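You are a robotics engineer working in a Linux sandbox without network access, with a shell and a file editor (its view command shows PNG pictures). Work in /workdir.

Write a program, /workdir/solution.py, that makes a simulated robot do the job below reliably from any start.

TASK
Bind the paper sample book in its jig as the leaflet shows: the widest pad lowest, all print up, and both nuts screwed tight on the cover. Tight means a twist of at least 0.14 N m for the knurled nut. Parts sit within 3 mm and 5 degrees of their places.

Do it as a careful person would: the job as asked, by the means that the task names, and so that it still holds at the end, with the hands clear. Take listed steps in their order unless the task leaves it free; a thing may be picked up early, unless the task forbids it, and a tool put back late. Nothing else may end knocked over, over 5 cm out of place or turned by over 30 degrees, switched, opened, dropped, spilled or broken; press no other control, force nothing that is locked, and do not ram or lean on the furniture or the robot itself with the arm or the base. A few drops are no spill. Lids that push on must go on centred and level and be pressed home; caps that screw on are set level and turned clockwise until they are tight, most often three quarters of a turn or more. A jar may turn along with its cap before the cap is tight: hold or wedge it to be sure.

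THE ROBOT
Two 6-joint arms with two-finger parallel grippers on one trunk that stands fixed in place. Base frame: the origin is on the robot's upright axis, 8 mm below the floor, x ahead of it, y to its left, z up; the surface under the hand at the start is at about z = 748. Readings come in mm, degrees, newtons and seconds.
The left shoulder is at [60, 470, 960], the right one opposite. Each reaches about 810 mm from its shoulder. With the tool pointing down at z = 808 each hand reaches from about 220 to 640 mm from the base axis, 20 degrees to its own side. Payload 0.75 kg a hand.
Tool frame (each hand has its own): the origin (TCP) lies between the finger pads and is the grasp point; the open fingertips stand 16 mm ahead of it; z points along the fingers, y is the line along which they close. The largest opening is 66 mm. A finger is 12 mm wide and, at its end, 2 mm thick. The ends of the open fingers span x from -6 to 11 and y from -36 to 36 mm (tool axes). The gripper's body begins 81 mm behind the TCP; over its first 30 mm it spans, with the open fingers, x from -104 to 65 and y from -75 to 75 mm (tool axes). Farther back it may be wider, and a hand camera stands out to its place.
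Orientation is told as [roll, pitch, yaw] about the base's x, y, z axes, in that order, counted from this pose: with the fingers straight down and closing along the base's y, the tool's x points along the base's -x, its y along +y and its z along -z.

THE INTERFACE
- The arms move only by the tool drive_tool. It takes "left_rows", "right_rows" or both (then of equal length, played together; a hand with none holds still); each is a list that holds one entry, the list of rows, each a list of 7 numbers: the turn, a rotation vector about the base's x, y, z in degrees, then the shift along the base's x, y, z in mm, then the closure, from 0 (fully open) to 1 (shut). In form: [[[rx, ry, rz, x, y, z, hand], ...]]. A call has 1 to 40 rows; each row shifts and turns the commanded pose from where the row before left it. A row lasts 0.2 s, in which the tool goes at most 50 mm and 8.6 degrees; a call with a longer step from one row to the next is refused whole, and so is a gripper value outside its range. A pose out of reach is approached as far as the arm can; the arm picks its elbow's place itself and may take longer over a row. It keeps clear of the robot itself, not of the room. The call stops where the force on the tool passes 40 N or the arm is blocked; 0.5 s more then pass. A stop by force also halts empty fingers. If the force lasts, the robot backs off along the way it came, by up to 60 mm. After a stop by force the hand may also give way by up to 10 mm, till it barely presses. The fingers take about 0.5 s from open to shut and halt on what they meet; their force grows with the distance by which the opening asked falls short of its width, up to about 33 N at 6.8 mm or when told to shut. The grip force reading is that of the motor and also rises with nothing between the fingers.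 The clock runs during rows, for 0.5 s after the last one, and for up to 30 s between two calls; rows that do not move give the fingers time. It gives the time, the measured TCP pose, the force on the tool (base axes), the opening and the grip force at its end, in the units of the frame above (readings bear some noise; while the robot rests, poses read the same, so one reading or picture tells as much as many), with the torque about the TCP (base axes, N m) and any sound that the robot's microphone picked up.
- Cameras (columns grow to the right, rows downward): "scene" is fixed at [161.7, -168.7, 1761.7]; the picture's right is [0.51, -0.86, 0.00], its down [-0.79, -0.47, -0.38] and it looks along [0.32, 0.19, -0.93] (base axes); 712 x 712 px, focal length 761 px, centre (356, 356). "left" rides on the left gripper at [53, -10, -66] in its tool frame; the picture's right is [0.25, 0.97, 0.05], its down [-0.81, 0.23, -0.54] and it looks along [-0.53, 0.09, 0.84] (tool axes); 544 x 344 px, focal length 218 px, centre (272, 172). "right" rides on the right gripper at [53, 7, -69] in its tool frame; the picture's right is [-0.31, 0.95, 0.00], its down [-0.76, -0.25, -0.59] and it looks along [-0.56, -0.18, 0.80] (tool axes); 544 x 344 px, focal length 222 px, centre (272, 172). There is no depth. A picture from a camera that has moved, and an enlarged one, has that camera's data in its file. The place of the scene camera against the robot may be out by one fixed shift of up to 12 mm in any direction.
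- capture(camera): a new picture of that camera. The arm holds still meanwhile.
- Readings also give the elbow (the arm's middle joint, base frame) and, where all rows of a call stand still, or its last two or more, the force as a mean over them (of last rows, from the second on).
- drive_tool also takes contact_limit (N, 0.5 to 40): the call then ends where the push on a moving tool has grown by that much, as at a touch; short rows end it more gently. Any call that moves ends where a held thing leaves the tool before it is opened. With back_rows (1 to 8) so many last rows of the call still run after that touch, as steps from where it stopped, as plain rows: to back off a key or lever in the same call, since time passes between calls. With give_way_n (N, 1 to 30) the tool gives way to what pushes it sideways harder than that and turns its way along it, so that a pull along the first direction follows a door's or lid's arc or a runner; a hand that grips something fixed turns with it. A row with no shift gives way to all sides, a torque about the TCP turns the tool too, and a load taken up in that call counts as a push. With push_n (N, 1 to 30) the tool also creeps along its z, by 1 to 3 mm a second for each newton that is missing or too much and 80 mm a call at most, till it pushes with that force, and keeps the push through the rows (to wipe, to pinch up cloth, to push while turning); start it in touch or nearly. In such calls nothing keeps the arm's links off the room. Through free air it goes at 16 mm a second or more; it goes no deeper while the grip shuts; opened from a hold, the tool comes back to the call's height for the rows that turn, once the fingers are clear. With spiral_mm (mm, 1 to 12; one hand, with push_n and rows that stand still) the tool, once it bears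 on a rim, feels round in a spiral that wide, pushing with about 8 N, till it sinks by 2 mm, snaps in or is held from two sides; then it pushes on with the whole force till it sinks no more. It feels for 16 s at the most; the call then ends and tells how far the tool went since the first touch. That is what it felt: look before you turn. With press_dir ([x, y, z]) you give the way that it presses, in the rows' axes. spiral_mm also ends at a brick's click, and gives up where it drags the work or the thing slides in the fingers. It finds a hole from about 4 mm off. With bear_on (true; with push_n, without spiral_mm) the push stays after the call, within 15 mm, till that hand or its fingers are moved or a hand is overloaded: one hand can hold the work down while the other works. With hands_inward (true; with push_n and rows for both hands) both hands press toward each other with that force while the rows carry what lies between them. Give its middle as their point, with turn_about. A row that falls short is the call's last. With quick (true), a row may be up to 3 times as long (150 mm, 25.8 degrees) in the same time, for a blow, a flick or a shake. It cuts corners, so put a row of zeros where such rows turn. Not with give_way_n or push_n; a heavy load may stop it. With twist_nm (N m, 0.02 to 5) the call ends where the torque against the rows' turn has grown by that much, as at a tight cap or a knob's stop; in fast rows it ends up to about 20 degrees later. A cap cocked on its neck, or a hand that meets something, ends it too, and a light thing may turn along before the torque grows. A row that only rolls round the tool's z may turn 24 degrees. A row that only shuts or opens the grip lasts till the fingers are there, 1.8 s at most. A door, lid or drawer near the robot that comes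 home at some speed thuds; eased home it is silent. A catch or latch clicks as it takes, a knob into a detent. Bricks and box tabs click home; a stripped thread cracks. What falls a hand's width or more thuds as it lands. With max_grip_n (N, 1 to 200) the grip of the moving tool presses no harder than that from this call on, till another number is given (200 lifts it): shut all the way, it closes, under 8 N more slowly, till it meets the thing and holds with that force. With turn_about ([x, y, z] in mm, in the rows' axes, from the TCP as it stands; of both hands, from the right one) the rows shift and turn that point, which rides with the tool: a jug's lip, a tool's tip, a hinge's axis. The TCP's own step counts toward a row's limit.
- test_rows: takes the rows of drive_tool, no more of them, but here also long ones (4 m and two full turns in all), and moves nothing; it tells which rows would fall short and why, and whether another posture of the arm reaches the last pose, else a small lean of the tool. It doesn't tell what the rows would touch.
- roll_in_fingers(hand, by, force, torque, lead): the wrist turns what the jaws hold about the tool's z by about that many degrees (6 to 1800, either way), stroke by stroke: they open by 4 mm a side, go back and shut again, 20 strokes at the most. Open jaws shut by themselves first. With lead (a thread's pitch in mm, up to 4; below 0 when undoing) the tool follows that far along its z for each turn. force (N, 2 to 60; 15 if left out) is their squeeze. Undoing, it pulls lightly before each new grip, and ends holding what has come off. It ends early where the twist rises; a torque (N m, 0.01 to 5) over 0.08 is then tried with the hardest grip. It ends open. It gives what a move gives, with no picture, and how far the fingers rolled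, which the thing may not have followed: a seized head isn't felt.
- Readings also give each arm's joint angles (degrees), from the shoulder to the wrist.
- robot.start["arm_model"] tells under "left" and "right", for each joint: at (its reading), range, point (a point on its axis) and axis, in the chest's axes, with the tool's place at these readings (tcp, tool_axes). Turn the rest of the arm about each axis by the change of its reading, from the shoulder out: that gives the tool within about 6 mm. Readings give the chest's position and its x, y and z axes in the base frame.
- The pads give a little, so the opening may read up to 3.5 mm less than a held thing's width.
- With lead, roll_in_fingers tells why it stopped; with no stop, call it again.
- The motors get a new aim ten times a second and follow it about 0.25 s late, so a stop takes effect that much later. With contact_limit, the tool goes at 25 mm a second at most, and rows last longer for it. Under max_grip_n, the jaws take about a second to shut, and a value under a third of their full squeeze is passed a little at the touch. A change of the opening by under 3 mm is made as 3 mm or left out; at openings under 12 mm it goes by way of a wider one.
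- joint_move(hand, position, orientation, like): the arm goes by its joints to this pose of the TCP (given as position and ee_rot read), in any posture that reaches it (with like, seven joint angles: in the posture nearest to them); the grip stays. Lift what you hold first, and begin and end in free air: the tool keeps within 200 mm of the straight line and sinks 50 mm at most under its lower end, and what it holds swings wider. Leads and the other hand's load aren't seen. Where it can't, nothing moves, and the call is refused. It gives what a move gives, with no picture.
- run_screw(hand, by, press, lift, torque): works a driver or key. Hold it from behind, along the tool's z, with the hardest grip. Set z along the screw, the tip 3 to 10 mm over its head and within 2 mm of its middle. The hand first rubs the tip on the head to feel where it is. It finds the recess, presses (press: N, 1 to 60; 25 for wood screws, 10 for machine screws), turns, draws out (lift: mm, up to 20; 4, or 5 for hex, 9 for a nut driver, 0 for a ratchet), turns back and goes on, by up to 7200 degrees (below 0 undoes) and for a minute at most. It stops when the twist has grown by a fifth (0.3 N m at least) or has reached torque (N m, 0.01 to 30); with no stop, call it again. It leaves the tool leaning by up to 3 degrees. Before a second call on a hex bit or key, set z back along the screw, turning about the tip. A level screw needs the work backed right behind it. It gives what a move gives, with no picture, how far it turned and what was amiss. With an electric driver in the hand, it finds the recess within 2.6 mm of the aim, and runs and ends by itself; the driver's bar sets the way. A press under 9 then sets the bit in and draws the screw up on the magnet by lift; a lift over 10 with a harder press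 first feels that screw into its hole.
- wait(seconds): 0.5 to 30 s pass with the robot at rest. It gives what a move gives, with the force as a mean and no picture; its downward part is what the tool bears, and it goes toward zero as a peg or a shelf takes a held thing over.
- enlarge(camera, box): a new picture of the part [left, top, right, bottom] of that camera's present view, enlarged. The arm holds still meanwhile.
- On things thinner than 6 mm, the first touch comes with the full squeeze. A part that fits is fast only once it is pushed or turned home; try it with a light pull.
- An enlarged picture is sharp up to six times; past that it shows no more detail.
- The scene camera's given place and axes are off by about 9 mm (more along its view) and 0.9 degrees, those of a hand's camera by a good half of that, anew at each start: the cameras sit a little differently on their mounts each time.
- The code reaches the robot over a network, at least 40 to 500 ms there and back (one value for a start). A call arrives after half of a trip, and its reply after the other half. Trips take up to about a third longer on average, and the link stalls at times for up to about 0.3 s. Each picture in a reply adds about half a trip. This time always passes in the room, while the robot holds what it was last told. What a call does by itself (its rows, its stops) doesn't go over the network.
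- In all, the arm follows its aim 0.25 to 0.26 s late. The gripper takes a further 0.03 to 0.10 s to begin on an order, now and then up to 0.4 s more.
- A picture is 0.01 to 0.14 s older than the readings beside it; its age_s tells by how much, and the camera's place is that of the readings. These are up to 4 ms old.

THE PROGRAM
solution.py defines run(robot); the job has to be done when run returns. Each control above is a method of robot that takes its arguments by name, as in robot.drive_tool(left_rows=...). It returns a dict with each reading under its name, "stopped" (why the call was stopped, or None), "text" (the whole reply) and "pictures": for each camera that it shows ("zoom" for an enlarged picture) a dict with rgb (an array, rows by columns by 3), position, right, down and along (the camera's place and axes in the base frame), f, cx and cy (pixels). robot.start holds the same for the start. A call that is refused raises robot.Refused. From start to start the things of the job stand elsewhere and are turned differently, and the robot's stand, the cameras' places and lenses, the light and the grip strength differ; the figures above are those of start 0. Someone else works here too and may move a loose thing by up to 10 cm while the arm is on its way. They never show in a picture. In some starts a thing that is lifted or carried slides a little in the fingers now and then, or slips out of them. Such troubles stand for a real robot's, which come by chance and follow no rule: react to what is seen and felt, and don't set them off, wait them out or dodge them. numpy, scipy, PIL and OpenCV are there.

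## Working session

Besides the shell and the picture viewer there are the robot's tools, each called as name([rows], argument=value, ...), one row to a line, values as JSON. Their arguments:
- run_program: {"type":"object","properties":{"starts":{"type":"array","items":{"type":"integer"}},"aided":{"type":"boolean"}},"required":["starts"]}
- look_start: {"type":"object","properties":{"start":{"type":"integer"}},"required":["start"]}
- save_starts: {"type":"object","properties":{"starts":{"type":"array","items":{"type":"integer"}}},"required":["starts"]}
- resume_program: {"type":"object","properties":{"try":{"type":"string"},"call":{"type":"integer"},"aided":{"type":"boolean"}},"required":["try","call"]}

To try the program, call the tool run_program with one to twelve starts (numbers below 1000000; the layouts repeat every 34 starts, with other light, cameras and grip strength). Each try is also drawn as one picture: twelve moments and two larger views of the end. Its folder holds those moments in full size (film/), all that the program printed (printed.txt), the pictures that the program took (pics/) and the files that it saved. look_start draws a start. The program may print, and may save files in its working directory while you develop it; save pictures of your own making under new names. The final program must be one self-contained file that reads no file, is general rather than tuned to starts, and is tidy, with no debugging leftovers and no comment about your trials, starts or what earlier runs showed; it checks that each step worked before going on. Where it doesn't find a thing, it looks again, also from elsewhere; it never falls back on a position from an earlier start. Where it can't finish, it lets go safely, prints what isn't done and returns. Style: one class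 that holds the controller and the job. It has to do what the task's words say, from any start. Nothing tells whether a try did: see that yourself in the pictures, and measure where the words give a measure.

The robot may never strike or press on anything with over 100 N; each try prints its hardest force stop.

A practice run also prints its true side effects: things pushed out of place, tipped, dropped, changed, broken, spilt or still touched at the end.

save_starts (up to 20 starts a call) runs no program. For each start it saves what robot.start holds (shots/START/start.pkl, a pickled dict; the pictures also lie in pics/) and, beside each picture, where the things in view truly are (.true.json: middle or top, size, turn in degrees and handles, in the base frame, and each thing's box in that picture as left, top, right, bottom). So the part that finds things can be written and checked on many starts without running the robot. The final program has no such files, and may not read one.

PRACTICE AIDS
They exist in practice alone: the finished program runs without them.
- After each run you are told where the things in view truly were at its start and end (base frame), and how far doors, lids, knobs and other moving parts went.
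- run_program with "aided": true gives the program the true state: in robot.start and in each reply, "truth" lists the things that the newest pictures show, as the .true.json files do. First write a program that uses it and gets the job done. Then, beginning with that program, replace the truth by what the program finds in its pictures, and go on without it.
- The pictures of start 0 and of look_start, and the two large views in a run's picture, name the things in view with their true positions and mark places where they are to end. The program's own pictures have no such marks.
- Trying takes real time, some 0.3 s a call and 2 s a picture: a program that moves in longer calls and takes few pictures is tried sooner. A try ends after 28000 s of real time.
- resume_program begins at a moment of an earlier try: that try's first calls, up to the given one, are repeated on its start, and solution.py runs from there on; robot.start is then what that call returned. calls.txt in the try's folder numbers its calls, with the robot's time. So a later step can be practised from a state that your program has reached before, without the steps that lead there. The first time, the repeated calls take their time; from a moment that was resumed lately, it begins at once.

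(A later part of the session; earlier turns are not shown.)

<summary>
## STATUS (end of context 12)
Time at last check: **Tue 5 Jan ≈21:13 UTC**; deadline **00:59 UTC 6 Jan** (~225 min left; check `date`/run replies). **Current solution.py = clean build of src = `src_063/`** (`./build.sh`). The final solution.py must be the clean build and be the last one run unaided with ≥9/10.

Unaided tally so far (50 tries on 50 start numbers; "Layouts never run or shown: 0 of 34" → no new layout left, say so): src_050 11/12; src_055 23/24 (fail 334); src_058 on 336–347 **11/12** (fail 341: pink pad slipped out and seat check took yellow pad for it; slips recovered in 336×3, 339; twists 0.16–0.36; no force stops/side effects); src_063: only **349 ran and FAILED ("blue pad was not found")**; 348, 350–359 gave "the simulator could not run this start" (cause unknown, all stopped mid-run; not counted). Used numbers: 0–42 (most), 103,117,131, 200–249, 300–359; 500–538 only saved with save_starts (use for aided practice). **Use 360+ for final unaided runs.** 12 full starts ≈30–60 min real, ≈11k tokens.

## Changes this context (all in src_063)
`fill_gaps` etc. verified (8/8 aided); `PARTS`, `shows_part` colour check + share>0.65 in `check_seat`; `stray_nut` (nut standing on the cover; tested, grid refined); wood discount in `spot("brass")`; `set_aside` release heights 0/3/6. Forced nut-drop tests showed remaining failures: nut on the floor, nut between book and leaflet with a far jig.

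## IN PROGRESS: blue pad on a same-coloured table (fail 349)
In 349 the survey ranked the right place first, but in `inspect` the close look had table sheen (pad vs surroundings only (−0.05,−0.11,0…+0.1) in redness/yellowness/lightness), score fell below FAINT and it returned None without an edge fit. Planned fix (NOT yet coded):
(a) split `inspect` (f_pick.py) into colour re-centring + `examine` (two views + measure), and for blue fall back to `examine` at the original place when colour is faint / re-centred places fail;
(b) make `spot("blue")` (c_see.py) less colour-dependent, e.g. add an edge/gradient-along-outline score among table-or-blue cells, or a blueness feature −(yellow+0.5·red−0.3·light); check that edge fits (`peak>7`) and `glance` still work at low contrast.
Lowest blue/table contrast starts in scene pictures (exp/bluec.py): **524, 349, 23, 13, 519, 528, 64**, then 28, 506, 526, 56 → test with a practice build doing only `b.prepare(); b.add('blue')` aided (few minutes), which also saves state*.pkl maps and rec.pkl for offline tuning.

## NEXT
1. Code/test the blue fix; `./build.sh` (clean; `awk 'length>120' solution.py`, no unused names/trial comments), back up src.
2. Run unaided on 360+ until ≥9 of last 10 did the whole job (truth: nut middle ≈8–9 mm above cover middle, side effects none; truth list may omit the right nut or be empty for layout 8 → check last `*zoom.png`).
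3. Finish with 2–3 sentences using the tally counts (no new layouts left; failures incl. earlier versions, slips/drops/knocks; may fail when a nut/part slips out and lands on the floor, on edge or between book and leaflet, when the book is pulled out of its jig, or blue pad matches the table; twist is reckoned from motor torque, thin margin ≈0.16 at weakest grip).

```bash
cd /workdir && ls && wc -l src/* && cat src/c_see.py
```

```text
L
build.sh
core.py
ed.py
eng.py
exp
mont.py
pics
plot.py
rec.py
replay.py
runs
shots
solution.py
src
src_037
src_040
src_044
src_047
src_049
src_050
src_052
src_054
src_055
src_058
src_061
src_063
start0
summ.py
tools_truth.py
tr.py
truth.py
   157 src/a_head.py
   269 src/b_arm.py
   229 src/c_see.py
    87 src/d_fit.py
   141 src/dev.txt
   177 src/e_cal.py
   448 src/f_pick.py
   313 src/g_bind.py
    42 src/h_job.py
  1863 total
    # ---- Pictures ----

    @staticmethod
    def picture_pose(picture):
        axes = np.transpose([picture["right"], picture["down"], picture["along"]])
        return pose(picture["position"], Rotation.from_matrix(axes).as_rotvec(degrees=True))

    def new_view(self, arm, picture):
        view = Record(arm=arm, rgb=np.asarray(picture["rgb"], np.float32), focal=picture["f"],
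                      centre=np.array([picture["cx"], picture["cy"]]) - 0.5,
                      joints=self.inverse(arm, self.picture_pose(picture) @ inv(arm.mount)))
        return self.unmasked(view)

    @staticmethod
    def unmasked(view):
        """Marks all of a view but its border as fit for measuring."""
        view.free = np.zeros(view.rgb.shape[:2], np.uint8)
        view.free[3:-3, 3:-3] = 1
        return view

    def camera(self, view):
        """The true pose of the camera that took this view."""
        return self.tool(view.arm, view.joints) @ view.arm.mount @ view.arm.mount_error

    def look(self, arm, points=None, margin=12):
        """Takes a picture, enlarged on the points if any are given, and masks the fingers in it."""
        mount = arm.mount @ arm.mount_error
        if points is None:
            picture = self.robot.capture(camera=arm.name)["pictures"][arm.name]
        else:
            spots = self.pixels(arm.wide, apply(inv(self.tool(arm) @ mount), points))
            size = np.array(arm.wide.free.shape[::-1])
            low = np.clip(spots.min(0) - margin, 0, size - 50)
            high = np.clip(spots.max(0) + margin, low + 50, size)
            box = [int(value) for value in (*low, *high)]
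            picture = self.robot.enlarge(camera=arm.name, box=box)["pictures"]["zoom"]
        view = self.new_view(arm, picture)
        arm.joints = view.joints
        for side in (-1, 1):
            self.blank(view, view.free, apply(inv(mount), (FINGER + Y * arm.opening / 2) * [1, side, 1]))
        return view

    def blank(self, view, mask, corners):
        """Clears the mask where the convex body with these corners (camera's frame) shows."""
        steps = np.linspace(0, 1, 12)[:, None, None, None]
        points = (corners[None] * steps + corners[:, None] * (1 - steps)).reshape(-1, 3)
        spots = self.pixels(view, points[points[:, 2] > 4])
        if len(spots) > 2:
            cv2.fillConvexPoly(mask, cv2.convexHull(np.clip(spots, -2e4, 2e4).astype(np.int32)), 0)

    def viewpoints(self, arm, points, distance):
        """Costs and poses of the tool from which its camera sees the points past the open fingers."""
        target = points.mean(0)
        aims = [turned(Y, angle) @ pose(-arm.mount[:3, 3] * [1, share, 1])
                for angle in (18, 26, 34) for share in (0.3, -0.8)]
        lenses = inv(aims @ arm.mount @ arm.mount_error)
        found = []
        for lean, heading, yaw in product((0, 15, 30), range(0, 360, 45), range(0, 360, 30)):
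            if heading and not lean:
                continue
            sight = pose(target, apply(turned(Z, heading), Y * lean)) @ pose(Z * distance, Z * yaw) @ turned(Y, 180)
            spots = self.pixels(arm.wide, np.array([apply(lens, points) for lens in lenses @ inv(sight)]))
            hidden = 1 - np.minimum(self.sample(arm.window, spots) / 15, 1).mean(1)
            tool = sight @ aims[hidden.argmin()]
            cost = self.strain(arm, tool) + 6 * hidden.min()
            if cost < 1.3 and min(self.clearance(apply(tool, BODY))) > 35:
                found.append((cost + (lean / 30) ** 2, tool))
        return found

    def onlooker(self, point):
        """The arm that is handiest for a look at a point; its next move opens its fingers."""
        arm = min(self.arms, key=lambda arm: norm(point - arm.shoulder) + 60 * arm.parked)
        arm.closure = 0.0
        return arm

    def visit(self, arm, points, distance, unlike=()):
        """Brings the camera over the points, by a short way and from another side than these views, if it can."""
        target = points.mean(0)
        sides = [unit(self.camera(view)[:3, 3] - target) for view in unlike]

        def cost(choice):
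            side = unit((choice[1] @ arm.mount)[:3, 3] - target)
            return (choice[0] + norm(self.solve(arm, choice[1]) - arm.joints) / 100
                    + sum(8 * max(0, 0.45 - norm(side - other)) for other in sides))

        choices = self.viewpoints(arm, points, distance)
        return bool(choices) and self.travel(arm, min(choices, key=cost)[1])

    # ---- The map of the table ----

    @staticmethod
    def tint(rgb):
        """Redness, yellowness and lightness."""
        return np.log(rgb + 6) @ np.array([[1, 0.5, 1 / 3], [-1, 0.5, 1 / 3], [0, -1, 1 / 3]], np.float32)

    def likeness(self, tints, kind):
        """How much these tints look like a thing's, from 0 to 1."""
        middle, spread = TINTS[kind]
        unlike = (tints - middle - self.cast * (kind != "table")) / spread
        return (1 / (1 + (np.square(unlike).sum(-1) / 2.5) ** 3)).astype(np.float32)

    def chart(self, view, slant=1.25):
        """Lays a picture flat on the map, leaving out what the leaflet and the book hide."""
        camera = self.camera(view)
        free = view.free.copy()
        if self.leaflet:
            half, height = self.leaflet.width / 2 + 4, self.leaflet.height
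            profile = ((-2, 0), (height * np.tan(np.radians(LEAFLET_LEAN)) - 10, height), (0.75 * height, 0))
            corners = [(x, y, z) for x in (-half, half) for y, z in profile]
            self.blank(view, free, apply(inv(camera) @ self.leaflet.pose, corners))
        if self.stack == COVER_TOP:
            corners = grid((-82, 82), (-30, 30), (0, POST_TOP + 12)) * self.scale
            self.blank(view, free, apply(inv(camera) @ self.jig, corners))
        ground = np.dstack([self.cells, np.full(MAP_SHAPE, self.table + 9)])
        spots = self.pixels(view, apply(inv(camera), ground))
        rays = ground - camera[:3, 3]
        seen = ((self.sample(free, spots, cv2.INTER_NEAREST) > 0) & (rays @ camera[:3, 2] > 20)
                & (norm(rays[..., :2], axis=2) < -slant * rays[..., 2]))
        tints = self.tint(self.sample(cv2.GaussianBlur(view.rgb, (0, 0), 0.6), spots))
        bare = tints[seen & (np.abs(self.cells - (450, 0)) < (170, 450)).all(2)]
        table = view.arm.table_tint
        if table is None:
            table = view.arm.table_tint = np.median(bare[bare[:, 1] <= np.percentile(bare[:, 1], 60)], 0)
        bare = bare[(np.abs(bare - table) < (0.07, 0.07, 0.6)).all(1)]
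        if len(bare) > 500:
            table = np.median(bare, 0)
        tints -= table
        for _ in range(2):
            weight = (seen * self.likeness(tints, "table"))[..., None]
            shade = cv2.blur(cv2.blur(np.dstack([tints * weight, weight]), (75, 75)), (75, 75))
            tints -= shade[..., :3] / (shade[..., 3:] + 0.05)
        self.map[seen] = tints[seen]
        return seen

    def work_area(self, margin):
        """The cells of the map where a loose thing may lie, this far from the table's front edge."""
        area = np.abs(self.cells[..., 1]) <= TABLE_SIDE
        if self.leaflet:
            depth = (self.cells - self.jig[:2, 3]) @ self.jig[:2, 1]
            area &= (margin - TABLE_FRONT < depth) & (depth < WALL - 35)
        return area

    def spot(self, kind, near=None, reach=0.0, count=1):
        """The scores and poses of the places on the map that look most like a thing."""
        likeness = self.likeness(self.map, kind)
        if kind == "brass":
            glare, table, wood = (self.likeness(self.map, other) for other in ("white", "table", "wood"))
            likeness = (np.maximum(likeness, glare) + 1 - table - 0.8 * wood) / 2
        half = np.array(SIZES.get(kind, PLATE)[:2]) * self.scale / 2
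        span = int((norm(half) + 10) / MAP_CELL)
        around = MAP_CELL * np.moveaxis(np.mgrid[-span:span + 1, -span:span + 1], 0, -1)
        yaws = {"wood": range(-108, -71, 3), "brass": (0,)}.get(kind, range(0, 180, 5))
        scores = []
        for yaw in yaws:
            local = np.abs(around @ turned(Z, yaw)[:2, :2])
            outside = norm(local, axis=2) - half[0] if kind == "brass" else (local - half).max(2)
            inside, rim = outside < -1, (outside > 3) & (outside < 10)
            if kind == "wood":
                inside, rim = inside & (outside > -20), rim | (local < (65, 20)).all(2)
            scores.append(cv2.filter2D(likeness, -1, inside / inside.sum() - rim / rim.sum()))
        score, best = np.max(scores, 0), np.argmax(scores, 0)
        score[~self.work_area(half[1] - 4)] = -1
        if near is not None:
            score[norm(self.cells - near[:2], axis=2) > reach] = -1
        found = []
        for _ in range(count):
            cell = np.unravel_index(score.argmax(), MAP_SHAPE)
            found.append((score[cell], pose((*self.cells[cell], self.table), Z * yaws[best[cell]])))
            score[norm(self.cells - self.cells[cell], axis=2) < half[0] + 8] = -1
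        return found

    def survey(self, offset=0.0):
        """Maps the table with both hands' cameras, and looks for the leaflet if that is not known yet."""
        views = []
        for arm in sorted(self.arms, key=lambda arm: arm.parked):
            for x, y, pitch, closure in ((430, 130, 0, 1), (250, 130, 12, 1), (250, 330, 12, 1),
                                         (500, 370, 0, 1), (570, 380, 0, 0)):
                arm.closure = closure
                self.travel(arm, pose((x - offset, -arm.side * (y + offset), self.table + 280), Y * (180 + pitch)))
                views.append(self.look(arm))
        views.sort(key=lambda view: self.camera(view)[0, 3])
        if self.leaflet is None:
            self.find_leaflet(views)
        self.map[:] = UNSEEN
        for slant, view in product((1.4, 0.8), views):
            self.chart(view, slant)
        if self.leaflet:
            self.fill_gaps()

    def fill_gaps(self):
        """Looks into the patches of the table that the fingers or the leaflet have hidden, the largest first."""
        ground = np.dstack([self.cells, np.full(MAP_SHAPE, self.table)])
        on_plate = (np.abs(apply(inv(self.jig), ground)) < np.divide(PLATE, 2))[..., :2].all(2)
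        wanted = self.work_area(0) & ~on_plate & (self.back_gap(ground.reshape(-1, 3)) > 8).reshape(MAP_SHAPE)
        for _ in range(8):
            radius = MAP_CELL * ndimage.distance_transform_edt(wanted & (self.map[..., 0] == UNSEEN))
            if radius.max() < 5:
                break
            middle = ground[np.unravel_index(radius.argmax(), MAP_SHAPE)]
            arm = self.onlooker(middle)
            if self.visit(arm, middle + grid((-40, 0, 40), (-40, 0, 40), (0,)), 250):
                self.chart(self.look(arm))
            wanted &= norm(ground - middle, axis=2) > 40

    def find_leaflet(self, views):
        """The leaflet stands where a long, straight, white border begins behind the jig."""
        behind = (np.abs(self.cells - self.jig[:2, 3] - (190, 0)) < (100, 370)).all(2)
        white, tints = np.zeros(MAP_SHAPE, bool), []
        for view in views:
            paper = self.chart(view) & behind & (self.likeness(self.map, "white") > 0.4)
            white |= ndimage.binary_opening(paper, np.ones((2, 4)))
            tints.append(self.map[paper])
        white = ndimage.binary_closing(white, np.ones((9, 1)))
        border = self.cells[np.nonzero((white > np.roll(white, 1, 0)).T)[::-1]]
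        best = np.zeros(len(border), bool)
        for yaw in np.radians(np.arange(-15, 15, 0.5)):
            depth = border @ (np.cos(yaw), np.sin(yaw))
            level = np.abs(np.subtract.outer(depth, depth)) < 4
            best = max([best, *level], key=np.count_nonzero)
        border = max(np.split(border[best], np.flatnonzero(np.diff(border[best, 1]) > 170) + 1), key=len)
        if len(border) * MAP_CELL < 200:
            return
        line = np.polyfit(border[:, 1], border[:, 0], 1)
        ends = np.array([(np.polyval(line, y), y, self.table) for y in border[[2, -3], 1]])
        width = max(norm(ends[1] - ends[0]) + 4, 395)
        self.leaflet = Record(pose=pose(ends.mean(0), Z * (-90 - np.degrees(np.arctan(line[0])))),
                              width=width, height=0.65 * width)
        self.cast = (np.median(np.vstack(tints), 0) - TINTS["white"][0]) * (1, 1, 0)
```

```bash
cd /workdir && cat src/f_pick.py
```

```text
    # ---- Finding and picking up ----

    def find(self, kind, near):
        """Measures the pose of a loose thing; of two nuts, the one nearer to a place."""
        for count, offset in zip((3, 5, 9), (*SURVEY_OFFSETS, None)):
            places = [(norm(place[:3, 3] - near) / 3000 - min(score, 0.7), place)
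                      for score, place in self.spot(kind, count=count) if score > FAINT[kind]]
            for _, place in sorted(places, key=COST):
                found = self.inspect(kind, place)
                if found is not None:
                    return found
            if offset is not None:
                self.survey(offset)
        raise RuntimeError(f"the {NAMES[kind]} was not found")

    def inspect(self, kind, place):
        """Looks at a place from two sides; gives the thing's pose if it is there or close by."""
        arm = self.onlooker(place[:3, 3])
        for _ in range(3):
            if not self.visit(arm, apply(place, self.outline(kind)), 250):
                return None
            self.chart(self.look(arm))
            before, (here, around) = place, (self.spot(kind, place[:3, 3], reach)[0] for reach in (15, 130))
            score, place = around if here[0] < 0.7 * around[0] else here
            if score < FAINT[kind]:
                return None
            if norm(place[:3, 3] - before[:3, 3]) > 30:
                continue
            points = apply(place @ pose(6 * Z), self.outline(kind))
            views = [self.look(arm, points, 16)]
            self.visit(arm, points, 190, unlike=views)
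            views.append(self.look(arm, points, 24))
            views = [(view, self.camera(view)) for view in views]
            found = self.measure(kind, place, views)
            if found.share > 0.6:
                blank = kind != "brass" and not self.shows_print(kind, found.pose, views)
                return found.pose @ self.overturned(kind) if blank else found.pose
        return None

    def measure(self, kind, place, views):
        """Fits a thing that lies near a place, maybe raised or tilted, and either way round."""
        if kind == "brass":
            return self.measure_nut(place, views)
        lies = [(0, 0, 0), (12, 0, 0), (12, 0, 10), (12, 0, -10)]
        if self.by_the_book(apply(place, self.outline(kind))).any():
            lies += product((18, 30, 42), (-20, 0, 20), range(-30, 31, 15))
        guesses = [place @ pose(Z * rise, (roll, pitch, 0)) for rise, roll, pitch in lies]
        rough = max((self.fit(self.model(kind, holes=False), guess, (10, 10, 10, 8, 8, 5), views, (10, 7, 4, 2, 1))
                     for guess in guesses), key=lambda found: found.hits)
        return max((self.fit(self.model(kind), rough.pose @ turned(Z, yaw), (2,) * 6, views, (1.5, 1))
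                    for yaw in (0, 180)), key=lambda found: found.hits)

    def shows_print(self, kind, place, views):
        """Whether a view shows a part's face much rougher where its print belongs than along its back edge."""
        def roughness(view, camera, y):
            strip = grid(np.arange(-30, 30, 0.5), (y - 1, y, y + 1), SIZES[kind][2:]).reshape(-1, 3, 3) * self.scale
            shades = self.sample(view.rgb, self.pixels(view, apply(inv(camera) @ place, strip))).mean((1, 2))
            return np.percentile(np.abs(shades[8:] - shades[:-8]), 70)

        back = SIZES[kind][1] / 2 - TEXT_INSET
        line = TITLE_Y if kind == "dark" else -back
        return any(roughness(*view, line) > 2 * min(roughness(*view, back), 3.5) + 1 for view in views)

    def measure_nut(self, place, views):
        """Fits a nut that stands near a place, on its hub or its head, or lies there on its side."""
        fits, middle = [], self.nut_middle()
        for _ in range(2):
            for tilt, yaw in [(0, 0), (180, 0), *product((NUT_LEAN, 90), range(0, 360, 20))]:
                rest, lying = self.resting(tilt), tilt % 180 > 0
                guess = place @ turned(Z, yaw) @ pose(-X * apply(rest, middle)[0]) @ rest
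                doubt = (8, 8, 8, 20 if lying else 1, 1, 0.01)
                found = self.fit(self.nut_edges, guess, doubt, views, (8, 5, 3, 1.5, 1))
                if not lying or self.shows_flank(found.pose, views):
                    fits.append(found)
            best = max(fits, key=lambda found: found.share)
            place = pose((*apply(best.pose, middle)[:2], self.table))
        return best

    def shows_flank(self, nut, views):
        """Whether the views show the knurl's stripes on the near side of a nut's head, and brass where its hub is."""
        def near_side(view, camera, middle, radius):
            ring = apply(inv(camera) @ nut, self.circle_edges(middle, radius * self.scale, 0, 72)[:, 0])
            ring = np.roll(ring, 10 - norm(ring, axis=1).argmin(), 0)[:21]
            return self.tint(self.sample(view.rgb, self.pixels(view, ring)))

        heads = np.array([near_side(*view, self.nut_middle(), SIZES["brass"][0] / 2) for view in views])
        hubs = np.array([near_side(*view, 1.5 * Z, NUT_HUB) for view in views])
        return np.median(np.abs(np.diff(heads[..., 2])), 1).max() > 0.1 and np.median(hubs[..., 1], 1).min() > 0.3

    @staticmethod
    def grasp(kind, yaw, lean, along):
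        """The tool's pose in a thing's frame; a lean sends the wrist toward the tool's -x."""
        height = {"brass": 7.0, "dark": 0.5}.get(kind, 2.0) + abs(lean) / 15
        return turned(Z, yaw) @ pose((along, 0, height), X * 180) @ turned(Y, lean) @ pose(-FINGERTIP)

    def grasps(self, kind):
        """The ways to hold a thing, each with its own cost."""
        choices = product((0,), np.arange(-45, 46, 2.5), (0,)) if kind == "brass" else product(
            (0, 180), range(-35, 41, 5), range(-63, 64, 9))
        return [(((lean - 12) / 40) ** 2 + (along / 45) ** 2, self.grasp(kind, yaw, lean, along))
                for yaw, lean, along in choices]

    def stance(self, arm, tool, opening=None):
        """The cost of coming down to a pose of the tool; with an opening, the fingers have to miss the book."""
        cost = self.strain(arm, tool)
        gap = min(self.clearance(apply(tool, BODY))) if cost < np.inf else 0
        if gap > 2 and opening is not None and norm((tool - self.jig)[:2, 3]) < 220:
            gap = min(gap, self.finger_gap(tool, opening))
        return max(cost, self.strain(arm, pose(50 * Z) @ tool)) + np.exp(1 - gap / 6) if gap > 2 else np.inf

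    def misgiving(self, tool):
        """How often a pose like this one has failed."""
        return sum(norm(apply(tool - other, -HAND * Z)) < 25 for other in self.missed)

    def bareness(self, points, kind):
        """How bare of other things than this kind the table is at these points."""
        tints = self.sample(self.map, ((points[..., :2] - MAP_ORIGIN) / MAP_CELL)[..., ::-1], cv2.INTER_NEAREST)
        return np.maximum(self.likeness(tints, "table"), self.likeness(tints, kind) * (kind != "brass"))

    def effort(self, arm, kind, grasp, place, on_book=False):
        """The least cost of holding a thing at a place, and the pose of the thing for it."""
        best, half = (np.inf, place), SIZES[kind][1] * self.scale / 2
        for yaw in range(0, 360, YAW_STEP if kind == "brass" else 360):
            thing = place @ turned(Z, yaw)
            if self.solve(arm, thing @ grasp)[2] < (SEAT_ELBOW if on_book else JOINT_LOW[2]):
                continue
            cost = self.stance(arm, thing @ grasp, None if on_book else 2 * half + 12)
            if cost < best[0] and not on_book:
                beside = grid((-8, 0, 8), np.outer((-1, 1), half + np.array([4, 8, 12])).ravel(), (0,)) + FINGERTIP
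                cost += 4 * (1 - self.bareness(apply(thing @ grasp, beside), kind).mean())
            best = min(best, (cost + self.misgiving(thing @ grasp), thing), key=COST)
        return best

    def options(self, kind, place, on_book=False):
        """Each grasp of each arm, with its cost for a thing at this place."""
        return [Record(arm=arm, grasp=grasp, cost=own / 2 + cost, place=thing)
                for arm, (own, grasp) in product(self.arms, self.grasps(kind))
                for cost, thing in [self.effort(arm, kind, grasp, place, on_book)]]

    def by_the_book(self, points):
        """Whether points lie on the jig, or so close behind it that a hand would have to lean over the book."""
        x, y, _ = apply(inv(self.jig), points).T / self.scale
        return (np.abs(x) < PLATE[0] / 2) & (-PLATE[1] / 2 < y) & (y < np.where(np.abs(x) < 95, 120, PLATE[1] / 2))

    def free_places(self, kind):
        """Costs and poses at which a thing can be laid down and taken anew, the barest first."""
        places, chance = [], np.random.default_rng(0)
        spans = (np.linspace(-half, half, 15) for half in np.array(SIZES[kind][:2]) * self.scale / 2 + 12)
        footprint, facing = grid(*spans, (0,)), to_vector(self.jig)[5]
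        yaws = (0,) if kind == "brass" else range(0, 360, 30)
        for x, y, yaw in product(range(240, 660, 20), range(-400, 401, 25), yaws):
            place = pose((x, y, self.table), Z * (facing + yaw))
            points = apply(place, footprint)
            if self.by_the_book(points).any() or apply(inv(self.jig), points)[:, 1].min() < -TABLE_FRONT - 10:
                continue
            covered = np.mean(self.bareness(points, kind) < 0.3)
            if covered < (0.02 if kind == "brass" else 0.4) and self.back_gap(points).min() > 0:
                places.append((12 * covered + chance.random() / 2, place))
        return sorted(places, key=COST)

    def plan(self, kind, place, seat):
        """A grasp that takes a thing to its seat, or else one and the place where it changes grip."""
        starts, ends = self.options(kind, place), self.options(kind, seat, True)
        start, end = min(zip(starts, ends), key=lambda pair: pair[0].cost + pair[1].cost)
        best = Record(cost=start.cost + end.cost, take=start, goal=end.place, direct=True)
        starts, ends = ([option for arm in self.arms for option in sorted(
            (option for option in options if option.arm is arm and option.cost < np.inf),
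            key=lambda option: option.cost)[:20:3 if kind == "brass" else 1]] for options in (starts, ends))
        if not ends:
            raise RuntimeError(f"no hand can bring the {NAMES[kind]} to the posts")
        least = REGRASP_COST + sum(min((option.cost for option in options), default=np.inf)
                                   for options in (starts, ends))
        for own, stop in self.free_places(kind) if least < best.cost else ():
            if least + own + 0.2 > best.cost:
                break
            cost, start, goal = min(((option.cost + cost, option, goal) for option in starts
                                     for cost, goal in [self.effort(option.arm, kind, option.grasp, stop)]),
                                    key=COST)
            cost += REGRASP_COST + own
            if cost < best.cost:
                cost += min(option.cost + self.effort(option.arm, kind, option.grasp, stop)[0] for option in ends)
            if cost < best.cost:
                best = Record(cost=cost, take=start, goal=goal, direct=False)
        return best

    def nut_middle(self):
        """The middle of a nut's head in its own frame."""
        return Z * (SIZES["brass"][2] - NUT_HEAD / 2) * self.scale

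    def resting(self, tilt):
        """The pose of a nut that lies on the origin with its axis tilted toward x."""
        radius, _, top = np.multiply(SIZES["brass"], (0.5, 0.5, 1))
        profile = np.array([(NUT_HUB, 0, 0), (radius, 0, top - NUT_HEAD), (radius, 0, top)]) * self.scale
        return pose(-Z * apply(turned(Y, tilt), profile)[:, 2].min(), Y * tilt)

    def plan_righting(self, nut):
        """A grasp of a toppled nut, and the pose nearest to upright in which that hand can lay it down."""
        tilt, heading = np.degrees([np.arccos(nut[2, 2]), np.arctan2(nut[1, 2], nut[0, 2])])
        middle = self.nut_middle()
        tip = np.maximum(apply(nut, middle) - 3 * Z, (-np.inf, -np.inf, self.table + 6))
        choices = []
        for arm, yaw, lean, flip in product(self.arms, range(0, 360, 15) if tilt > 160 else (heading,),
                                            np.arange(-45, 48, 2.5), (0, 180)):
            place = pose(apply(nut, middle), Z * yaw) @ turned(Y, tilt) @ pose(-middle)
            tool = pose(tip, Z * yaw) @ turned(Y, lean) @ turned(Z, flip) @ turned(X, 180) @ pose(-FINGERTIP)
            left = tilt - lean - RELEASE_LEAN
            rest = max(left, 90 * np.ceil(max(left - 15, 0) / 90))
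            cost = self.stance(arm, tool, SIZES["brass"][1] + 12) + rest / 15 + (lean / 60) ** 2 + self.misgiving(tool)
            choices.append(Record(cost=cost, arm=arm, place=place, grasp=inv(place) @ tool, rest=self.resting(rest)))
        return min(choices, key=lambda choice: choice.cost)

    def draws(self, arm, kind, place):
        """Where shut fingers can hook a thing, their shift, and where that leaves it.

        A part is swung in by one end, unless the book is in the way: then it goes along the book.
        """
        middle, half = place[:3, 3], np.array(SIZES[kind][:2]) * self.scale / 2
        inward = unit((arm.shoulder - middle) * (1, 1, 0))
        ways = [inward] if kind == "brass" else []
        if self.by_the_book(middle):
            along = unit((self.jig if kind == "brass" else place)[:3, 0] * (1, 1, 0))
            ways.append(along * np.sign(along @ (middle - self.jig[:3, 3])))
        if ways:
            return [(middle - way * (half[0] + 9), pose(DRAW * way), pose(DRAW * way) @ place) for way in ways]
        side = np.sign(inward @ place[:3, 1])
        pull = pose(DRAW * side * place[:3, 1] * (1, 1, 0))
        return [(apply(place, (end * (half[0] - 20), -side * (half[1] + 9), 0)), pull,
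                 place @ pose(-X * end * half[0] / 2, Z * 20 * side * end) @ pose(X * end * half[0] / 2))
                for end in (-1, 1)]

    def draw_nearer(self, kind, place):
        """Hooks the shut fingers behind a thing that no hand can take, and draws it toward where one can."""
        choices = []
        for arm in self.arms:
            for hook, pull, after in self.draws(arm, kind, place):
                covered = 1 - self.bareness(apply(after, self.outline(kind)), kind).mean()
                own = min(5, *(option.cost for option in self.options(kind, after)))
                own += 6 * covered if covered < 0.6 else np.inf
                for yaw, lean in product(range(0, 360, 15), range(-40, 41, 5)):
                    tool = pose(hook) @ self.grasp(kind, yaw, lean, 0)
                    cost = self.stance(arm, tool, 0) + self.stance(arm, pull @ tool, 0)
                    choices.append((own + cost + (lean / 40) ** 2, arm, tool, pull))
        cost, arm, tool, pull = min(choices, key=COST)
        if cost == np.inf:
            raise RuntimeError(f"the {NAMES[kind]} cannot be reached")
        arm.closure = 1.0
        self.travel(arm, pose(45 * Z) @ tool, 60.0)
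        self.line(arm, pose(22 * Z) @ tool)
        self.lower(arm, tool, 5.0, TOUCH)
        for step in range(9):
            goal = pose(pull[:3, 3] * step / 9) @ tool
            self.nudge(arm, goal, pull[:3, 3] / 9 + Z * np.clip((goal - self.tool(arm))[2, 3] / 2, -1, 1))
        self.line(arm, pose(45 * Z - pull[:3, 3] / 9) @ self.tool(arm))

    def glance(self, arm, kind, place, doubt, reaches):
        """The pose of a thing as a hand sees it from close above, or None if it is not at this place."""
        view = self.look(arm, apply(place, self.outline(kind)), 24)
        found = self.fit(self.model(kind), place, self.freedom(kind) * doubt, [(view, self.camera(view))], reaches)
        return found.pose if found.share > 0.5 else None

    def grip(self, kind, take):
        """Shuts the fingers on a thing; tells whether it is between them."""
        arm, place, grasp = take.arm, take.place, take.grasp
        width = SIZES[kind][1] * self.scale
        arm.closure = 0.0
        self.travel(arm, pose(50 * Z) @ place @ grasp, 60.0)
        for height, opening, reaches in ((50, FULL_OPENING, (7, 4, 2, 1)), (22, width + 12, (3, 1.5, 0.9))):
            arm.closure = max(0.0, 1 - opening / FULL_OPENING)
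            self.line(arm, pose(height * Z) @ place @ grasp)
            place = self.glance(arm, kind, place, (4, 4, 1, 1, 1, 2), reaches)
            if place is None:
                return False
        if self.lower(arm, place @ grasp, 5.0, 8.0) < -2:
            self.line(arm, pose(7 * Z) @ place @ grasp)
            self.lower(arm, pose(0.5 * Z) @ place @ grasp, 2.0, 8.0)
        self.relax(arm)
        self.spread(arm, 0)
        arm.held = Record(kind=kind, pose=inv(self.tool(arm)) @ place)
        arm.held.pose[1, 3] = 0
        if not self.holds(arm):
            self.missed.append(place @ grasp)
            self.let_go(arm)
        return arm.held is not None

    def pick(self, kind, take):
        """Takes a thing up; tells whether it is in the hand."""
        arm = take.arm
        if not self.grip(kind, take):
            return False
        start = self.tool(arm)
        self.line(arm, pose(40 * Z) @ start)
        if self.holds(arm) and self.measure_held(arm):
            self.wipe(kind, take.place)
            return True
        if self.holds(arm):
            self.missed.append(start)
            self.line(arm, pose(3 * Z) @ start)
        self.let_go(arm)
        return False

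    @staticmethod
    def freedom(kind):
        """A nut's turn about its own axis does not show."""
        return np.array([1, 1, 1, 1, 1, 0.001 if kind == "brass" else 1])

    def holds(self, arm, kind=None):
        """Whether the fingers stand as far apart as the thing is wide, less what their pads give."""
        return abs(arm.opening + 1.1 - SIZES[kind or arm.held.kind][1] * self.scale) < 3

    def measure_held(self, arm, slack=0.0):
        """Measures how the thing sits in the fingers, ignoring a change within the slack; tells whether that worked."""
        held = arm.held
        view, finest = self.look(arm, apply(self.tool(arm) @ held.pose, self.outline(held.kind)), 24), 0.5
        if held.kind == "brass":
            view, finest = self.unmasked(view), 1.0
        doubt = self.freedom(held.kind) * (5, 1, 3, 3, 5, 1)
        found = max((self.fit(self.model(held.kind), held.pose, doubt, [(view, arm.mount @ arm.mount_error)], reaches)
                     for reaches in ((2, 1, finest), (10, 6, 3, 1.5, 1, finest))), key=lambda found: found.hits)
        if found.share > 0.45 and norm(to_vector(inv(held.pose) @ found.pose) / (1, 1, 1, 3, 3, 3)) > slack:
            held.pose = found.pose
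        return found.share > 0.45

    def let_go(self, arm):
        self.relax(arm)
        self.spread(arm, SIZES[arm.held.kind][1] * self.scale + 12)
        arm.held = None
        self.line(arm, pose(45 * Z) @ self.tool(arm))

    def lay_down(self, arm, place):
        """Lays the held thing down, unless something stops the hand well short of that; tells which."""
        if self.travel(arm, pose(30 * Z) @ place @ inv(arm.held.pose), CARRY_HEIGHT):
            self.measure_held(arm)
        goal = place @ inv(arm.held.pose)
        if self.holds(arm) and self.lower(arm, goal, 5.0) > (7 if arm.held.kind == "brass" else 20):
            self.missed.append(goal)
            self.line(arm, pose(40 * Z) @ self.tool(arm))
            return False
        self.let_go(arm)
        return True

    def set_aside(self, arm, rest=np.eye(4)):
        """Lays the held thing down, resting like this, where it is easy to take anew; gives its pose as seen."""
        kind = arm.held.kind
        for release in (pose(Z * height) @ rest for height in (0, 3, 6)):
            if not self.holds(arm):
                self.let_go(arm)
                return None
            grasp = release @ inv(arm.held.pose)
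            choices = [(own + cost + min(self.stance(arm, place @ turned(Z, 180) @ grasp), 2), place)
                       for own, stop in self.free_places(kind)[:250]
                       for cost, place in [self.effort(arm, kind, grasp, stop)]]
            cost, place = min(choices, key=COST, default=(np.inf, None))
            if cost < np.inf and self.lay_down(arm, place @ release):
                return self.inspect(kind, place)
        raise RuntimeError(f"there is no place for the {NAMES[kind]}")

    def plan_handover(self, kind, place):
        """A grasp near one end of a part, a pose of it in the air, and the other hand's grasp from the other face."""
        choices = []
        for (arm, other), along in product((self.arms, self.arms[::-1]), (-45, 45)):
            grasps = [pose(X * along) @ self.grasp(kind, yaw, lean, 0)
                      for yaw, lean in product((0, 180), range(-30, 31, 10))]
            takes = [(self.effort(arm, kind, grasp, place)[0] + grasp[2, 0] ** 2, grasp) for grasp in grasps]
            for spin in range(0, 360, 30):
                air = pose(MEETING + Z * self.table, X * 90 * arm.side) @ turned(Z, spin)
                give, grasp = min(((cost + self.stance(arm, air @ grasp), grasp) for cost, grasp in takes), key=COST)
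                get, second = min(((self.stance(other, air @ self.overturned(kind) @ grasp) + grasp[2, 0] ** 2, grasp)
                                   for grasp in grasps), key=COST)
                choices.append(Record(cost=give + get, arm=arm, place=place, grasp=grasp, air=air,
                                      other=other, second=second))
        return min(choices, key=lambda choice: choice.cost)

    def hand_over(self, giver, taker, grasp):
        """Tries to take a part from the other hand by its far face; gives the arm that has it afterwards."""
        kind = giver.held.kind
        part = self.tool(giver) @ giver.held.pose @ self.overturned(kind)
        taker.closure, taker.parked = 0.0, False
        self.cross(taker, self.solve(taker, part @ pose(90 * Z) @ grasp), 90.0)
        for distance, reaches in ((50, (10, 7, 4, 2, 1)), (22, (3, 1.5, 0.9))):
            if part is not None:
                self.line(taker, part @ pose(distance * Z) @ grasp)
                part = self.glance(taker, kind, part, (4, 4, 4, 2, 2, 2), reaches)
        if part is not None:
            self.line(taker, part @ grasp)
            self.nudge(taker, part @ grasp, Z * (part @ grasp - self.tool(taker))[2, 3])
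            self.spread(taker, 0)
            if self.holds(taker, kind):
                taker.held, giver.held = Record(kind=kind, pose=inv(self.tool(taker)) @ part), None
        holder, empty = (taker, giver) if taker.held else (giver, taker)
        self.spread(empty, FULL_OPENING)
        self.line(empty, pose(-70 * Y * empty.side) @ self.tool(empty))
        self.measure_held(holder)
        return holder

    def turn_over(self, kind, place):
        """Passes a part from hand to hand and lays it down on its other face; gives its pose as seen.

        A part that lies too awkwardly for that is only moved.
        """
        plan = self.plan_handover(kind, place)
        take = plan if plan.cost < HARDEST else min(self.options(kind, place), key=lambda option: option.cost)
        arm = take.arm
        if take.cost > HARDEST:
            self.draw_nearer(kind, place)
        elif self.pick(kind, take):
            if take is plan and self.travel(arm, plan.air @ plan.grasp) and self.measure_held(arm):
                arm = self.hand_over(arm, plan.other, plan.second)
            return self.set_aside(arm)
        return self.inspect(kind, place)

    def fetch(self, kind, seat, place=None):
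        """Gets a thing into a hand that can bring it to its seat; gives that arm and the seat's pose for it."""
        for _ in range(14):
            place = self.find(kind, seat[:3, 3]) if place is None else place
            if kind != "brass" and place[2, 2] < 0:
                place = self.turn_over(kind, place @ self.overturned(kind))
                continue
            toppled = kind == "brass" and place[2, 2] < 0.95
            plan = self.plan_righting(place) if toppled else self.plan(kind, place, seat)
            if plan.cost > (HARDEST_RIGHTING if toppled else HARDEST):
                self.draw_nearer(kind, place)
                place = self.inspect(kind, place)
            elif not self.pick(kind, plan if toppled else plan.take):
                place = self.inspect(kind, place)
            elif toppled:
                place = self.set_aside(plan.arm, plan.rest)
            elif plan.direct:
                return plan.take.arm, plan.goal
            elif self.lay_down(plan.take.arm, plan.goal):
                place = self.inspect(kind, plan.goal)
            else:
                place = self.set_aside(plan.take.arm)
        raise RuntimeError(f"the {NAMES[kind]} could not be picked up")

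    def clear_nuts(self):
        """Moves away the nuts that the growing stack would put out of reach."""
        for score, place in self.spot("brass", apply(self.jig, 100 * Y), 100, count=3):
            behind = apply(inv(self.jig), place[:3, 3])[1] > PLATE[1] * self.scale / 2
            if score > FAINT["brass"] and behind and self.by_the_book(place[:3, 3]):
                place = self.inspect("brass", place)
                if place is not None and self.by_the_book(place[:3, 3]):
                    self.set_aside(self.fetch("brass", self.jig @ pose(90 * Z), place)[0])

    def wipe(self, kind, place):
        """Takes a thing off the map."""
        local = np.abs((self.cells - place[:2, 3]) @ place[:2, :2])
        self.map[(local < np.array(SIZES[kind][:2]) / 2 + 8).all(2) & (self.likeness(self.map, "wood") < 0.5)] = 0
```

```bash
cd /workdir && cat src/a_head.py src/d_fit.py src/h_job.py; cat build.sh; cat exp/full.py
```

```text
"""Binds the paper sample book: four pads and the cover go over the posts, two nuts hold them.

The arms' readings are off by degrees, so each arm is first calibrated against the jig with its own
camera. Things are found by colour and measured by fitting their edges. Poses are 4 x 4 matrices;
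lengths are in mm and angles in degrees.
"""
from functools import partial
from itertools import product
from operator import itemgetter
from types import SimpleNamespace as Record

import cv2
import numpy as np
from numpy.linalg import inv, norm
from scipy import ndimage
from scipy.spatial import ConvexHull
from scipy.spatial.transform import Rotation

X, Y, Z = np.eye(3)
COST = itemgetter(0)  # Ranks choices that begin with their cost.

# The arm.
UPPER_ARM, ELBOW_OFFSET, FOREARM, HAND = 300.0, 60.0, 300.0, 199.7
JOINT_LOW = np.array([-103, -83, 18, -153, 12, -174])
JOINT_HIGH = np.array([103, 69.5, 168, 153, 125, 174])
JOINT_MARGIN = np.array([3, 1.5, 12, 3, 3, 3])
STEADY_ELBOW, SEAT_ELBOW = 40.0, 47.0  # With a straight elbow the tool's height wavers.
PARKED = np.array([-10.0, -25, 105, 0, 95, 0])
FULL_OPENING = 66.0
FRICTION = 2.5  # The upward force that a freely sinking hand reads.
FINGERTIP = np.array([3.4, 0, 16])
# By how much a joint's reading passes its command when it has turned backward, and forward;
# the arm's weight adds as much as these loads at the tool would (N).
TRAIL = np.array([[0.11, 0.34, 0.66, 0.1, 0.15, 0.13], [-0.14, -0.33, 0.05, -0.1, -0.16, -0.13]])
WEIGHT = np.array([[0, 20, 0, 0.5, 0.6, 0], [0, 5, 0, 0.5, 0.6, 0]])
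RELIEF = np.array([[1, 1.6, 1, 1, 1, 1], [1, 0.95, 1, 1, 1, 1]])  # Pressing down also eases the shoulder's friction.
START_TRAIL = np.array([0, 0.88, 0.32, 0, 0, 0])
TRAIL_DOUBT = np.array([0.14, 0.4, 0.5, 0.18, 0.3, 0.24])
STIFFNESS = np.array([750, 4600, 4000, 180, 650, 180])  # N mm for each degree.
# How far the commanded pose may be off after a stop, and how far it may creep from move to move.
COMMAND_DOUBT, COMMAND_CREEP = np.array([2, 2, 4, 0.4, 0.4, 0.3]), np.array([0.6, 0.6, 0.6, 0.02, 0.02, 0.05])
# The front upper edge of the robot's beam (x, z), and balls in the tool's frame that have to keep off it.
BEAM, BALLS, BALL_RADII = np.array([154, 834]), np.array([[-87, 0, -130], [0, 0, -71]]), np.array([60, 100])
# How far the joints' readings, the arm's base and the camera's mount may be off.
CALIBRATION_DOUBT = np.array([[1, 1, 1, 2, 2, 2], [1, 1, 1, 0.1, 0.1, 0.1], [0.8, 0.8, 1, 0.3, 0.3, 0.2]])

# The things at full size; their common scale is measured. A thing's frame lies in the middle of its
# lower face, x along it and y toward the edge with the holes. The jig's lies in its upper face.
PLATE = (230.0, 100.0, 8.0)
BOARD = (160.0, 56.0, 4.0)
POST_X, POST_Y, POST_TOP, POST_RADIUS, CHAMFER, COVER_TOP = 55.0, 17.0, 56.0, 2.5, 1.0, 48.0
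POSTS = {"left": -POST_X, "right": POST_X}
HOLE_INSET, HOLE_RADIUS, NUT_BORE, NUT_HUB, NUT_HEAD = 11.0, 3.25, 2.8, 6.5, 10.0
TEXT_INSET, TITLE_Y = 3.3, 4.0  # A pad's text runs along its front edge, the cover's title near its middle.
NUT_LEAN = 42  # The tilt of a nut that rests on the rims of its head and its hub.
SIZES = {"blue": (160.0, 56.0, 10.0), "green": (160.0, 50.0, 10.0), "yellow": (160.0, 44.0, 10.0),
         "pink": (160.0, 38.0, 10.0), "dark": (160.0, 32.0, 4.0), "brass": (22.0, 22.0, 14.0)}
PARTS = ("blue", "green", "yellow", "pink", "dark")  # From the lowest up; the back board is as dark as the cover.
NAMES = {"blue": "blue pad", "green": "green pad", "yellow": "yellow pad", "pink": "pink pad",
         "dark": "front cover", "brass": "nut"}
LEAFLET_LEAN = 30.0
# How far the work's table reaches to each side and before the jig, and how near the wall may be behind the jig.
TABLE_SIDE, TABLE_FRONT, WALL = 520.0, 195.0, 338.0

# The work.
PITCH, YAW_STEP = 0.8, 5  # The thread's pitch, and the steps in which a nut's turn is planned.
NUT_SLACK = 2.0  # Short of a slide by more than this, a touch tells a held nut's height better than a picture does.
NUT_SEATED = 1.5  # A nut that is seen less high than this over its seat counts as down.
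TOUCH = 4.0  # N; enough to tell that a thing has landed.
PRESS = 5.5  # N; it keeps the book down in the jig while a nut is turned.
# N m; the nuts need 0.14. A firm twist is counted from what the wrist reads while a nut runs freely.
SEATING_TWIST, FIRM_TWIST, FIRM_READINGS = 0.11, 0.15, 5
CARRY_HEIGHT = 45.0
DRAW = 45.0  # How far a thing is drawn in at a time.
REGRASP_COST = 2.0
HARDEST, HARDEST_RIGHTING = 8.0, 25.0  # A plan that costs more is not tried.
MEETING = np.array([400.0, 0, 210])  # Where, over the table, the hands pass a part to each other.
RELEASE_LEAN = 40.0  # How far a hand may lean when it lays a nut down.

# Redness, yellowness and lightness against the table's (logarithms), and how much each may differ.
TINTS = {"table": ((0, 0, -0.1), (0.07, 0.09, 0.22)),
         "blue": ((-0.08, -0.11, 0.32), (0.11, 0.18, 0.16)),
         "green": ((-0.18, 0.36, 0.23), (0.11, 0.15, 0.30)),
         "yellow": ((0.19, 0.95, 0.36), (0.10, 0.28, 0.25)),
         "pink": ((0.45, 0.24, 0.39), (0.16, 0.15, 0.30)),
         "dark": ((0.13, 0.20, -0.62), (0.10, 0.12, 0.30)),
         "brass": ((0.33, 1.25, -0.35), (0.15, 0.42, 0.6)),
         "wood": ((0.37, 0.72, 0.02), (0.14, 0.25, 0.30)),
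         "white": ((0.15, 0.25, 0.68), (0.12, 0.15, 0.28))}

# The map of the table: its first cell, its cells' size and their number.
MAP_ORIGIN, MAP_CELL, MAP_SHAPE = np.array([130.0, -620.0]), 2.0, (360, 620)
UNSEEN = 9.0  # The tint of a cell that no picture has shown.
# A place on the map that scores less than this for a thing is not worth a closer look.
FAINT = {kind: 0.35 if kind == "brass" else 0.12 for kind in SIZES}
SURVEY_OFFSETS = (0.0, 40.0)  # By how much the viewpoints are shifted when the table is searched again.


def pose(shift=(0, 0, 0), turn=(0, 0, 0)):
    """The pose with this origin and this rotation vector."""
    matrix = np.eye(4)
    matrix[:3, :3] = cv2.Rodrigues(np.radians(np.asarray(turn, float)))[0]
    matrix[:3, 3] = shift
    return matrix


def turned(axis, angle):
    return pose(turn=axis * angle)


def from_vector(vector):
    """The pose for a shift followed by a rotation vector."""
    return pose(vector[:3], vector[3:])


def to_vector(matrix):
    return np.r_[matrix[:3, 3], Rotation.from_matrix(matrix[:3, :3]).as_rotvec(degrees=True)]


def apply(matrix, points):
    return np.asarray(points) @ matrix[:3, :3].T + matrix[:3, 3]


def unit(vectors):
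    return vectors / np.maximum(norm(vectors, axis=-1, keepdims=True), 1e-9)


def grid(*axes):
    """All combinations of these coordinates."""
    return np.array(list(product(*axes)), float)


def edge(start, end, inward, count, side=(0, 0, 0)):
    """Samples of an edge, each four points: on it, along it, inside it, and at its side's foot."""
    points = np.linspace(start, end, count)
    along = 0.1 * unit(points[-1] - points[0])
    return np.stack([points, points + along, points + inward, points + side], 1)


# In the tool's frame: corners and faces around one shut finger, and points on the gripper's body and the wrist.
FINGER = np.vstack([grid((-2.5, 9.5), (-1, 3.5), (17,)), grid((-17, 18.5), (3, 21), (-25,)),
                    grid((-28, 29), (6, 34), (-58,)), grid((-28, 29), (6, 34), (-80,))])
FINGER_FACES = ConvexHull(FINGER).equations
BODY = np.vstack([grid(np.linspace(-28, 28, 5), np.linspace(-68, 68, 9), (-58,)),
                  grid((-30, 0, 30), np.linspace(-75, 75, 11), (-81, -130)),
                  grid((40, 52, 65), np.linspace(-40, 40, 7), (-66, -100)),
                  grid(np.linspace(-104, -40, 6), np.linspace(-32, 32, 6), (-97,)),
                  *(grid((x,), np.linspace(-32, 32, 5), (z,)) for x, z in ((-115, -108), (-124, -123), (-124, -145))),
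                  grid((-45, 45), (-45, 45), (-170, -230))])
# In the jig's frame: points on the upper edges of the finished stack.
BOOK_STEPS = np.array([(x, y, z) for x in range(-80, 81, 5)
                       for y, z in ((-28, 14), (-16, 34), (-4, 48), (12, 48), (28, 48))])


class BookBinder:
    """Controls both arms and does the job. The scale and the table's height are rough until the jig is measured."""

    # ---- Fitting edges ----

    @staticmethod
    def pixels(view, points):
        """Where points of the camera's frame lie in its picture."""
        return points[..., :2] / np.maximum(points[..., 2:], 1) * view.focal + view.centre

    @staticmethod
    def sample(image, pixels, method=cv2.INTER_LINEAR):
        pixels = np.clip(pixels, -9999, 9999).astype(np.float32)
        values = cv2.remap(image, pixels.reshape(len(pixels), -1, 2), None, method)
        return values.reshape(pixels.shape[:-1] + image.shape[2:])

    def match_edges(self, view, place, samples, reach, colour=None):
        """Seeks each sample's edge within reach; gives its point, pixel, normal and success."""
        seen = apply(place, samples)
        spots = self.pixels(view, seen)
        free = self.sample(view.free, spots, cv2.INTER_NEAREST).all(1)
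        if free.sum() < 4:
            return np.zeros((0, 8))
        on, ahead, inside, foot = spots[free].transpose(1, 0, 2)
        along = unit(ahead - on)
        normal = along[:, ::-1] * [1, -1]
        normal *= np.sign(((on - inside) * normal).sum(1))[:, None]
        side = np.maximum(((foot - on) * normal).sum(1), 0)[:, None]
        span = max(reach * view.focal / np.median(seen[free, 0, 2]), 2.0)
        step = max(span / 24, 0.5)
        count = int(span / step)
        offsets = np.arange(-count - 4, count + 5) * step

        def profile(start):
            line = start[:, None] + normal[:, None] * offsets[:, None]
            return sum(self.sample(view.rgb, line + k * along[:, None], cv2.INTER_CUBIC)
                       for k in (-1, 0, 1)) / 3

        def rise(values):
            return (values[:, 5:-3] + values[:, 6:-2] - values[:, 2:-6] - values[:, 3:-5]) / 2

        if colour is None:
            own = sum(self.sample(view.rgb, inside + k * along) for k in (-2, 0, 2))[:, None] / 3
            colour = np.median(own, 0)
            if reach <= 4:
                colour = colour * np.clip(own.sum(2, keepdims=True) / max(colour.sum(), 1), 0.6, 1.8)
        unlike = norm(profile(on) - colour, axis=2)
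        lower = (side > 0) * norm(rise(profile(on + side * normal)), axis=2)
        score = (np.sqrt(np.maximum(rise(unlike), 0)) + 0.8 * np.sqrt(lower)) ** 2
        score /= 1 + (unlike[:, :-8] / (15 + 0.2 * norm(colour, axis=-1))) ** 4
        offsets = offsets[4:-4]
        best = 1 + np.argmax((score * np.exp(-0.35 * (offsets / span) ** 2))[:, 1:-1], 1)
        before, peak, after = (score[np.arange(len(on)), best + k] for k in (-1, 0, 1))
        between = np.clip((after - before) / np.maximum(4 * peak - 2 * before - 2 * after, 1e-6), -1, 1)
        found = on + normal * (offsets[best] + step * between)[:, None]
        good = peak > np.where(side[:, 0] > 0, 14, 7)
        good &= self.sample(view.free, found + 2 * normal, cv2.INTER_NEAREST) > 0
        return np.c_[samples[free, 0], found, normal, good]

    def fit(self, model, guess, doubt, views, reaches, colour=None):
        """Fits a model's edges to (view, camera pose) pairs; doubt is the guess's uncertainty."""
        place, prior = guess, np.diag(1 / np.square(doubt, dtype=float))
        for reach in reaches:
            matches = []
            for view, camera in views:
                local = inv(camera) @ place
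                matches.append(np.vstack([self.match_edges(view, local, samples, reach, colour)
                                          for samples in model(inv(local)[:3, 3]) if len(samples)]))
            for _ in range(4):
                information, gradient, hits = np.zeros((6, 6)), np.zeros(6), []
                for (view, camera), match in zip(views, matches):
                    local = inv(camera) @ place
                    points, found, normal, good = np.split(match, [3, 5, 7], 1)
                    seen = apply(local, points)
                    density = view.focal / np.maximum(seen[:, 2], 1)
                    miss = ((found - self.pixels(view, seen)) * normal).sum(1)
                    slope = np.c_[normal, -(normal * seen[:, :2]).sum(1) / seen[:, 2]]
                    slope = density[:, None] * slope @ local[:3, :3]
                    slope = np.c_[slope, np.radians(np.cross(points, slope))]
                    noise = np.maximum(0.4, 0.15 * reach * density)
                    weight = good[:, 0] / (noise ** 2 + miss ** 2)
                    information += slope.T @ (weight[:, None] * slope)
                    gradient += slope.T @ (weight * miss)
                    hits.append(good[:, 0] * (np.abs(miss) < 2.5 * noise))
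                gradient -= prior @ to_vector(inv(guess) @ place)
                place = place @ from_vector(np.linalg.solve(information + prior, gradient))
        hits = np.concatenate(hits)
        return Record(pose=place, information=information, hits=hits.sum(),
                      share=hits.sum() / max(len(hits), 1))

    # ---- The job ----

    def prepare(self):
        """Calibrates both arms against the jig, maps the table and makes room behind the jig."""
        for arm in self.arms:
            self.calibrate(arm)
        for offset in SURVEY_OFFSETS:
            if self.leaflet is None:
                self.survey(offset)
        if self.leaflet is None:
            raise RuntimeError("the leaflet was not found")
        self.clear_nuts()

    def withdraw(self):
        """Lays down what a hand still holds and takes both hands out of the way."""
        for arm in sorted(self.arms, key=lambda arm: arm.parked):
            if arm.held:
                self.set_aside(arm)
        for arm in self.arms:
            self.park(arm)

    def bind(self):
        """Takes the leaflet's steps in order and reports those that are left undone."""
        steps = [("finding the jig and the leaflet", self.prepare)]
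        steps += [(f"adding the {NAMES[kind]}", partial(self.add, kind)) for kind in PARTS]
        steps += [(f"fastening the {side} nut", partial(self.fasten, side)) for side in POSTS]
        steps += [("trying both nuts", self.try_nuts)]
        try:
            while steps:
                steps[0][1]()
                del steps[0]
            print("The book is bound and both nuts are tight.")
        except (RuntimeError, ValueError, self.robot.Refused) as trouble:
            print(f"Stopped: {trouble}. Not done: {', '.join(name for name, _ in steps)}.")
        try:
            self.withdraw()
        except (RuntimeError, ValueError, self.robot.Refused) as trouble:
            print(f"The hands are not clear: {trouble}.")


def run(robot):
    BookBinder(robot).bind()
#!/bin/bash
# build.sh [main file]: core.py = final program; solution.py = core + practice hooks + main
cd /workdir; cat src/[a-z]_*.py > core.py
if [ -n "$1" ]; then cat core.py src/dev.txt "$1" > solution.py; else cp core.py solution.py; fi
python3 -c "import ast;ast.parse(open('solution.py').read())"
def main(b): b.bind()
```

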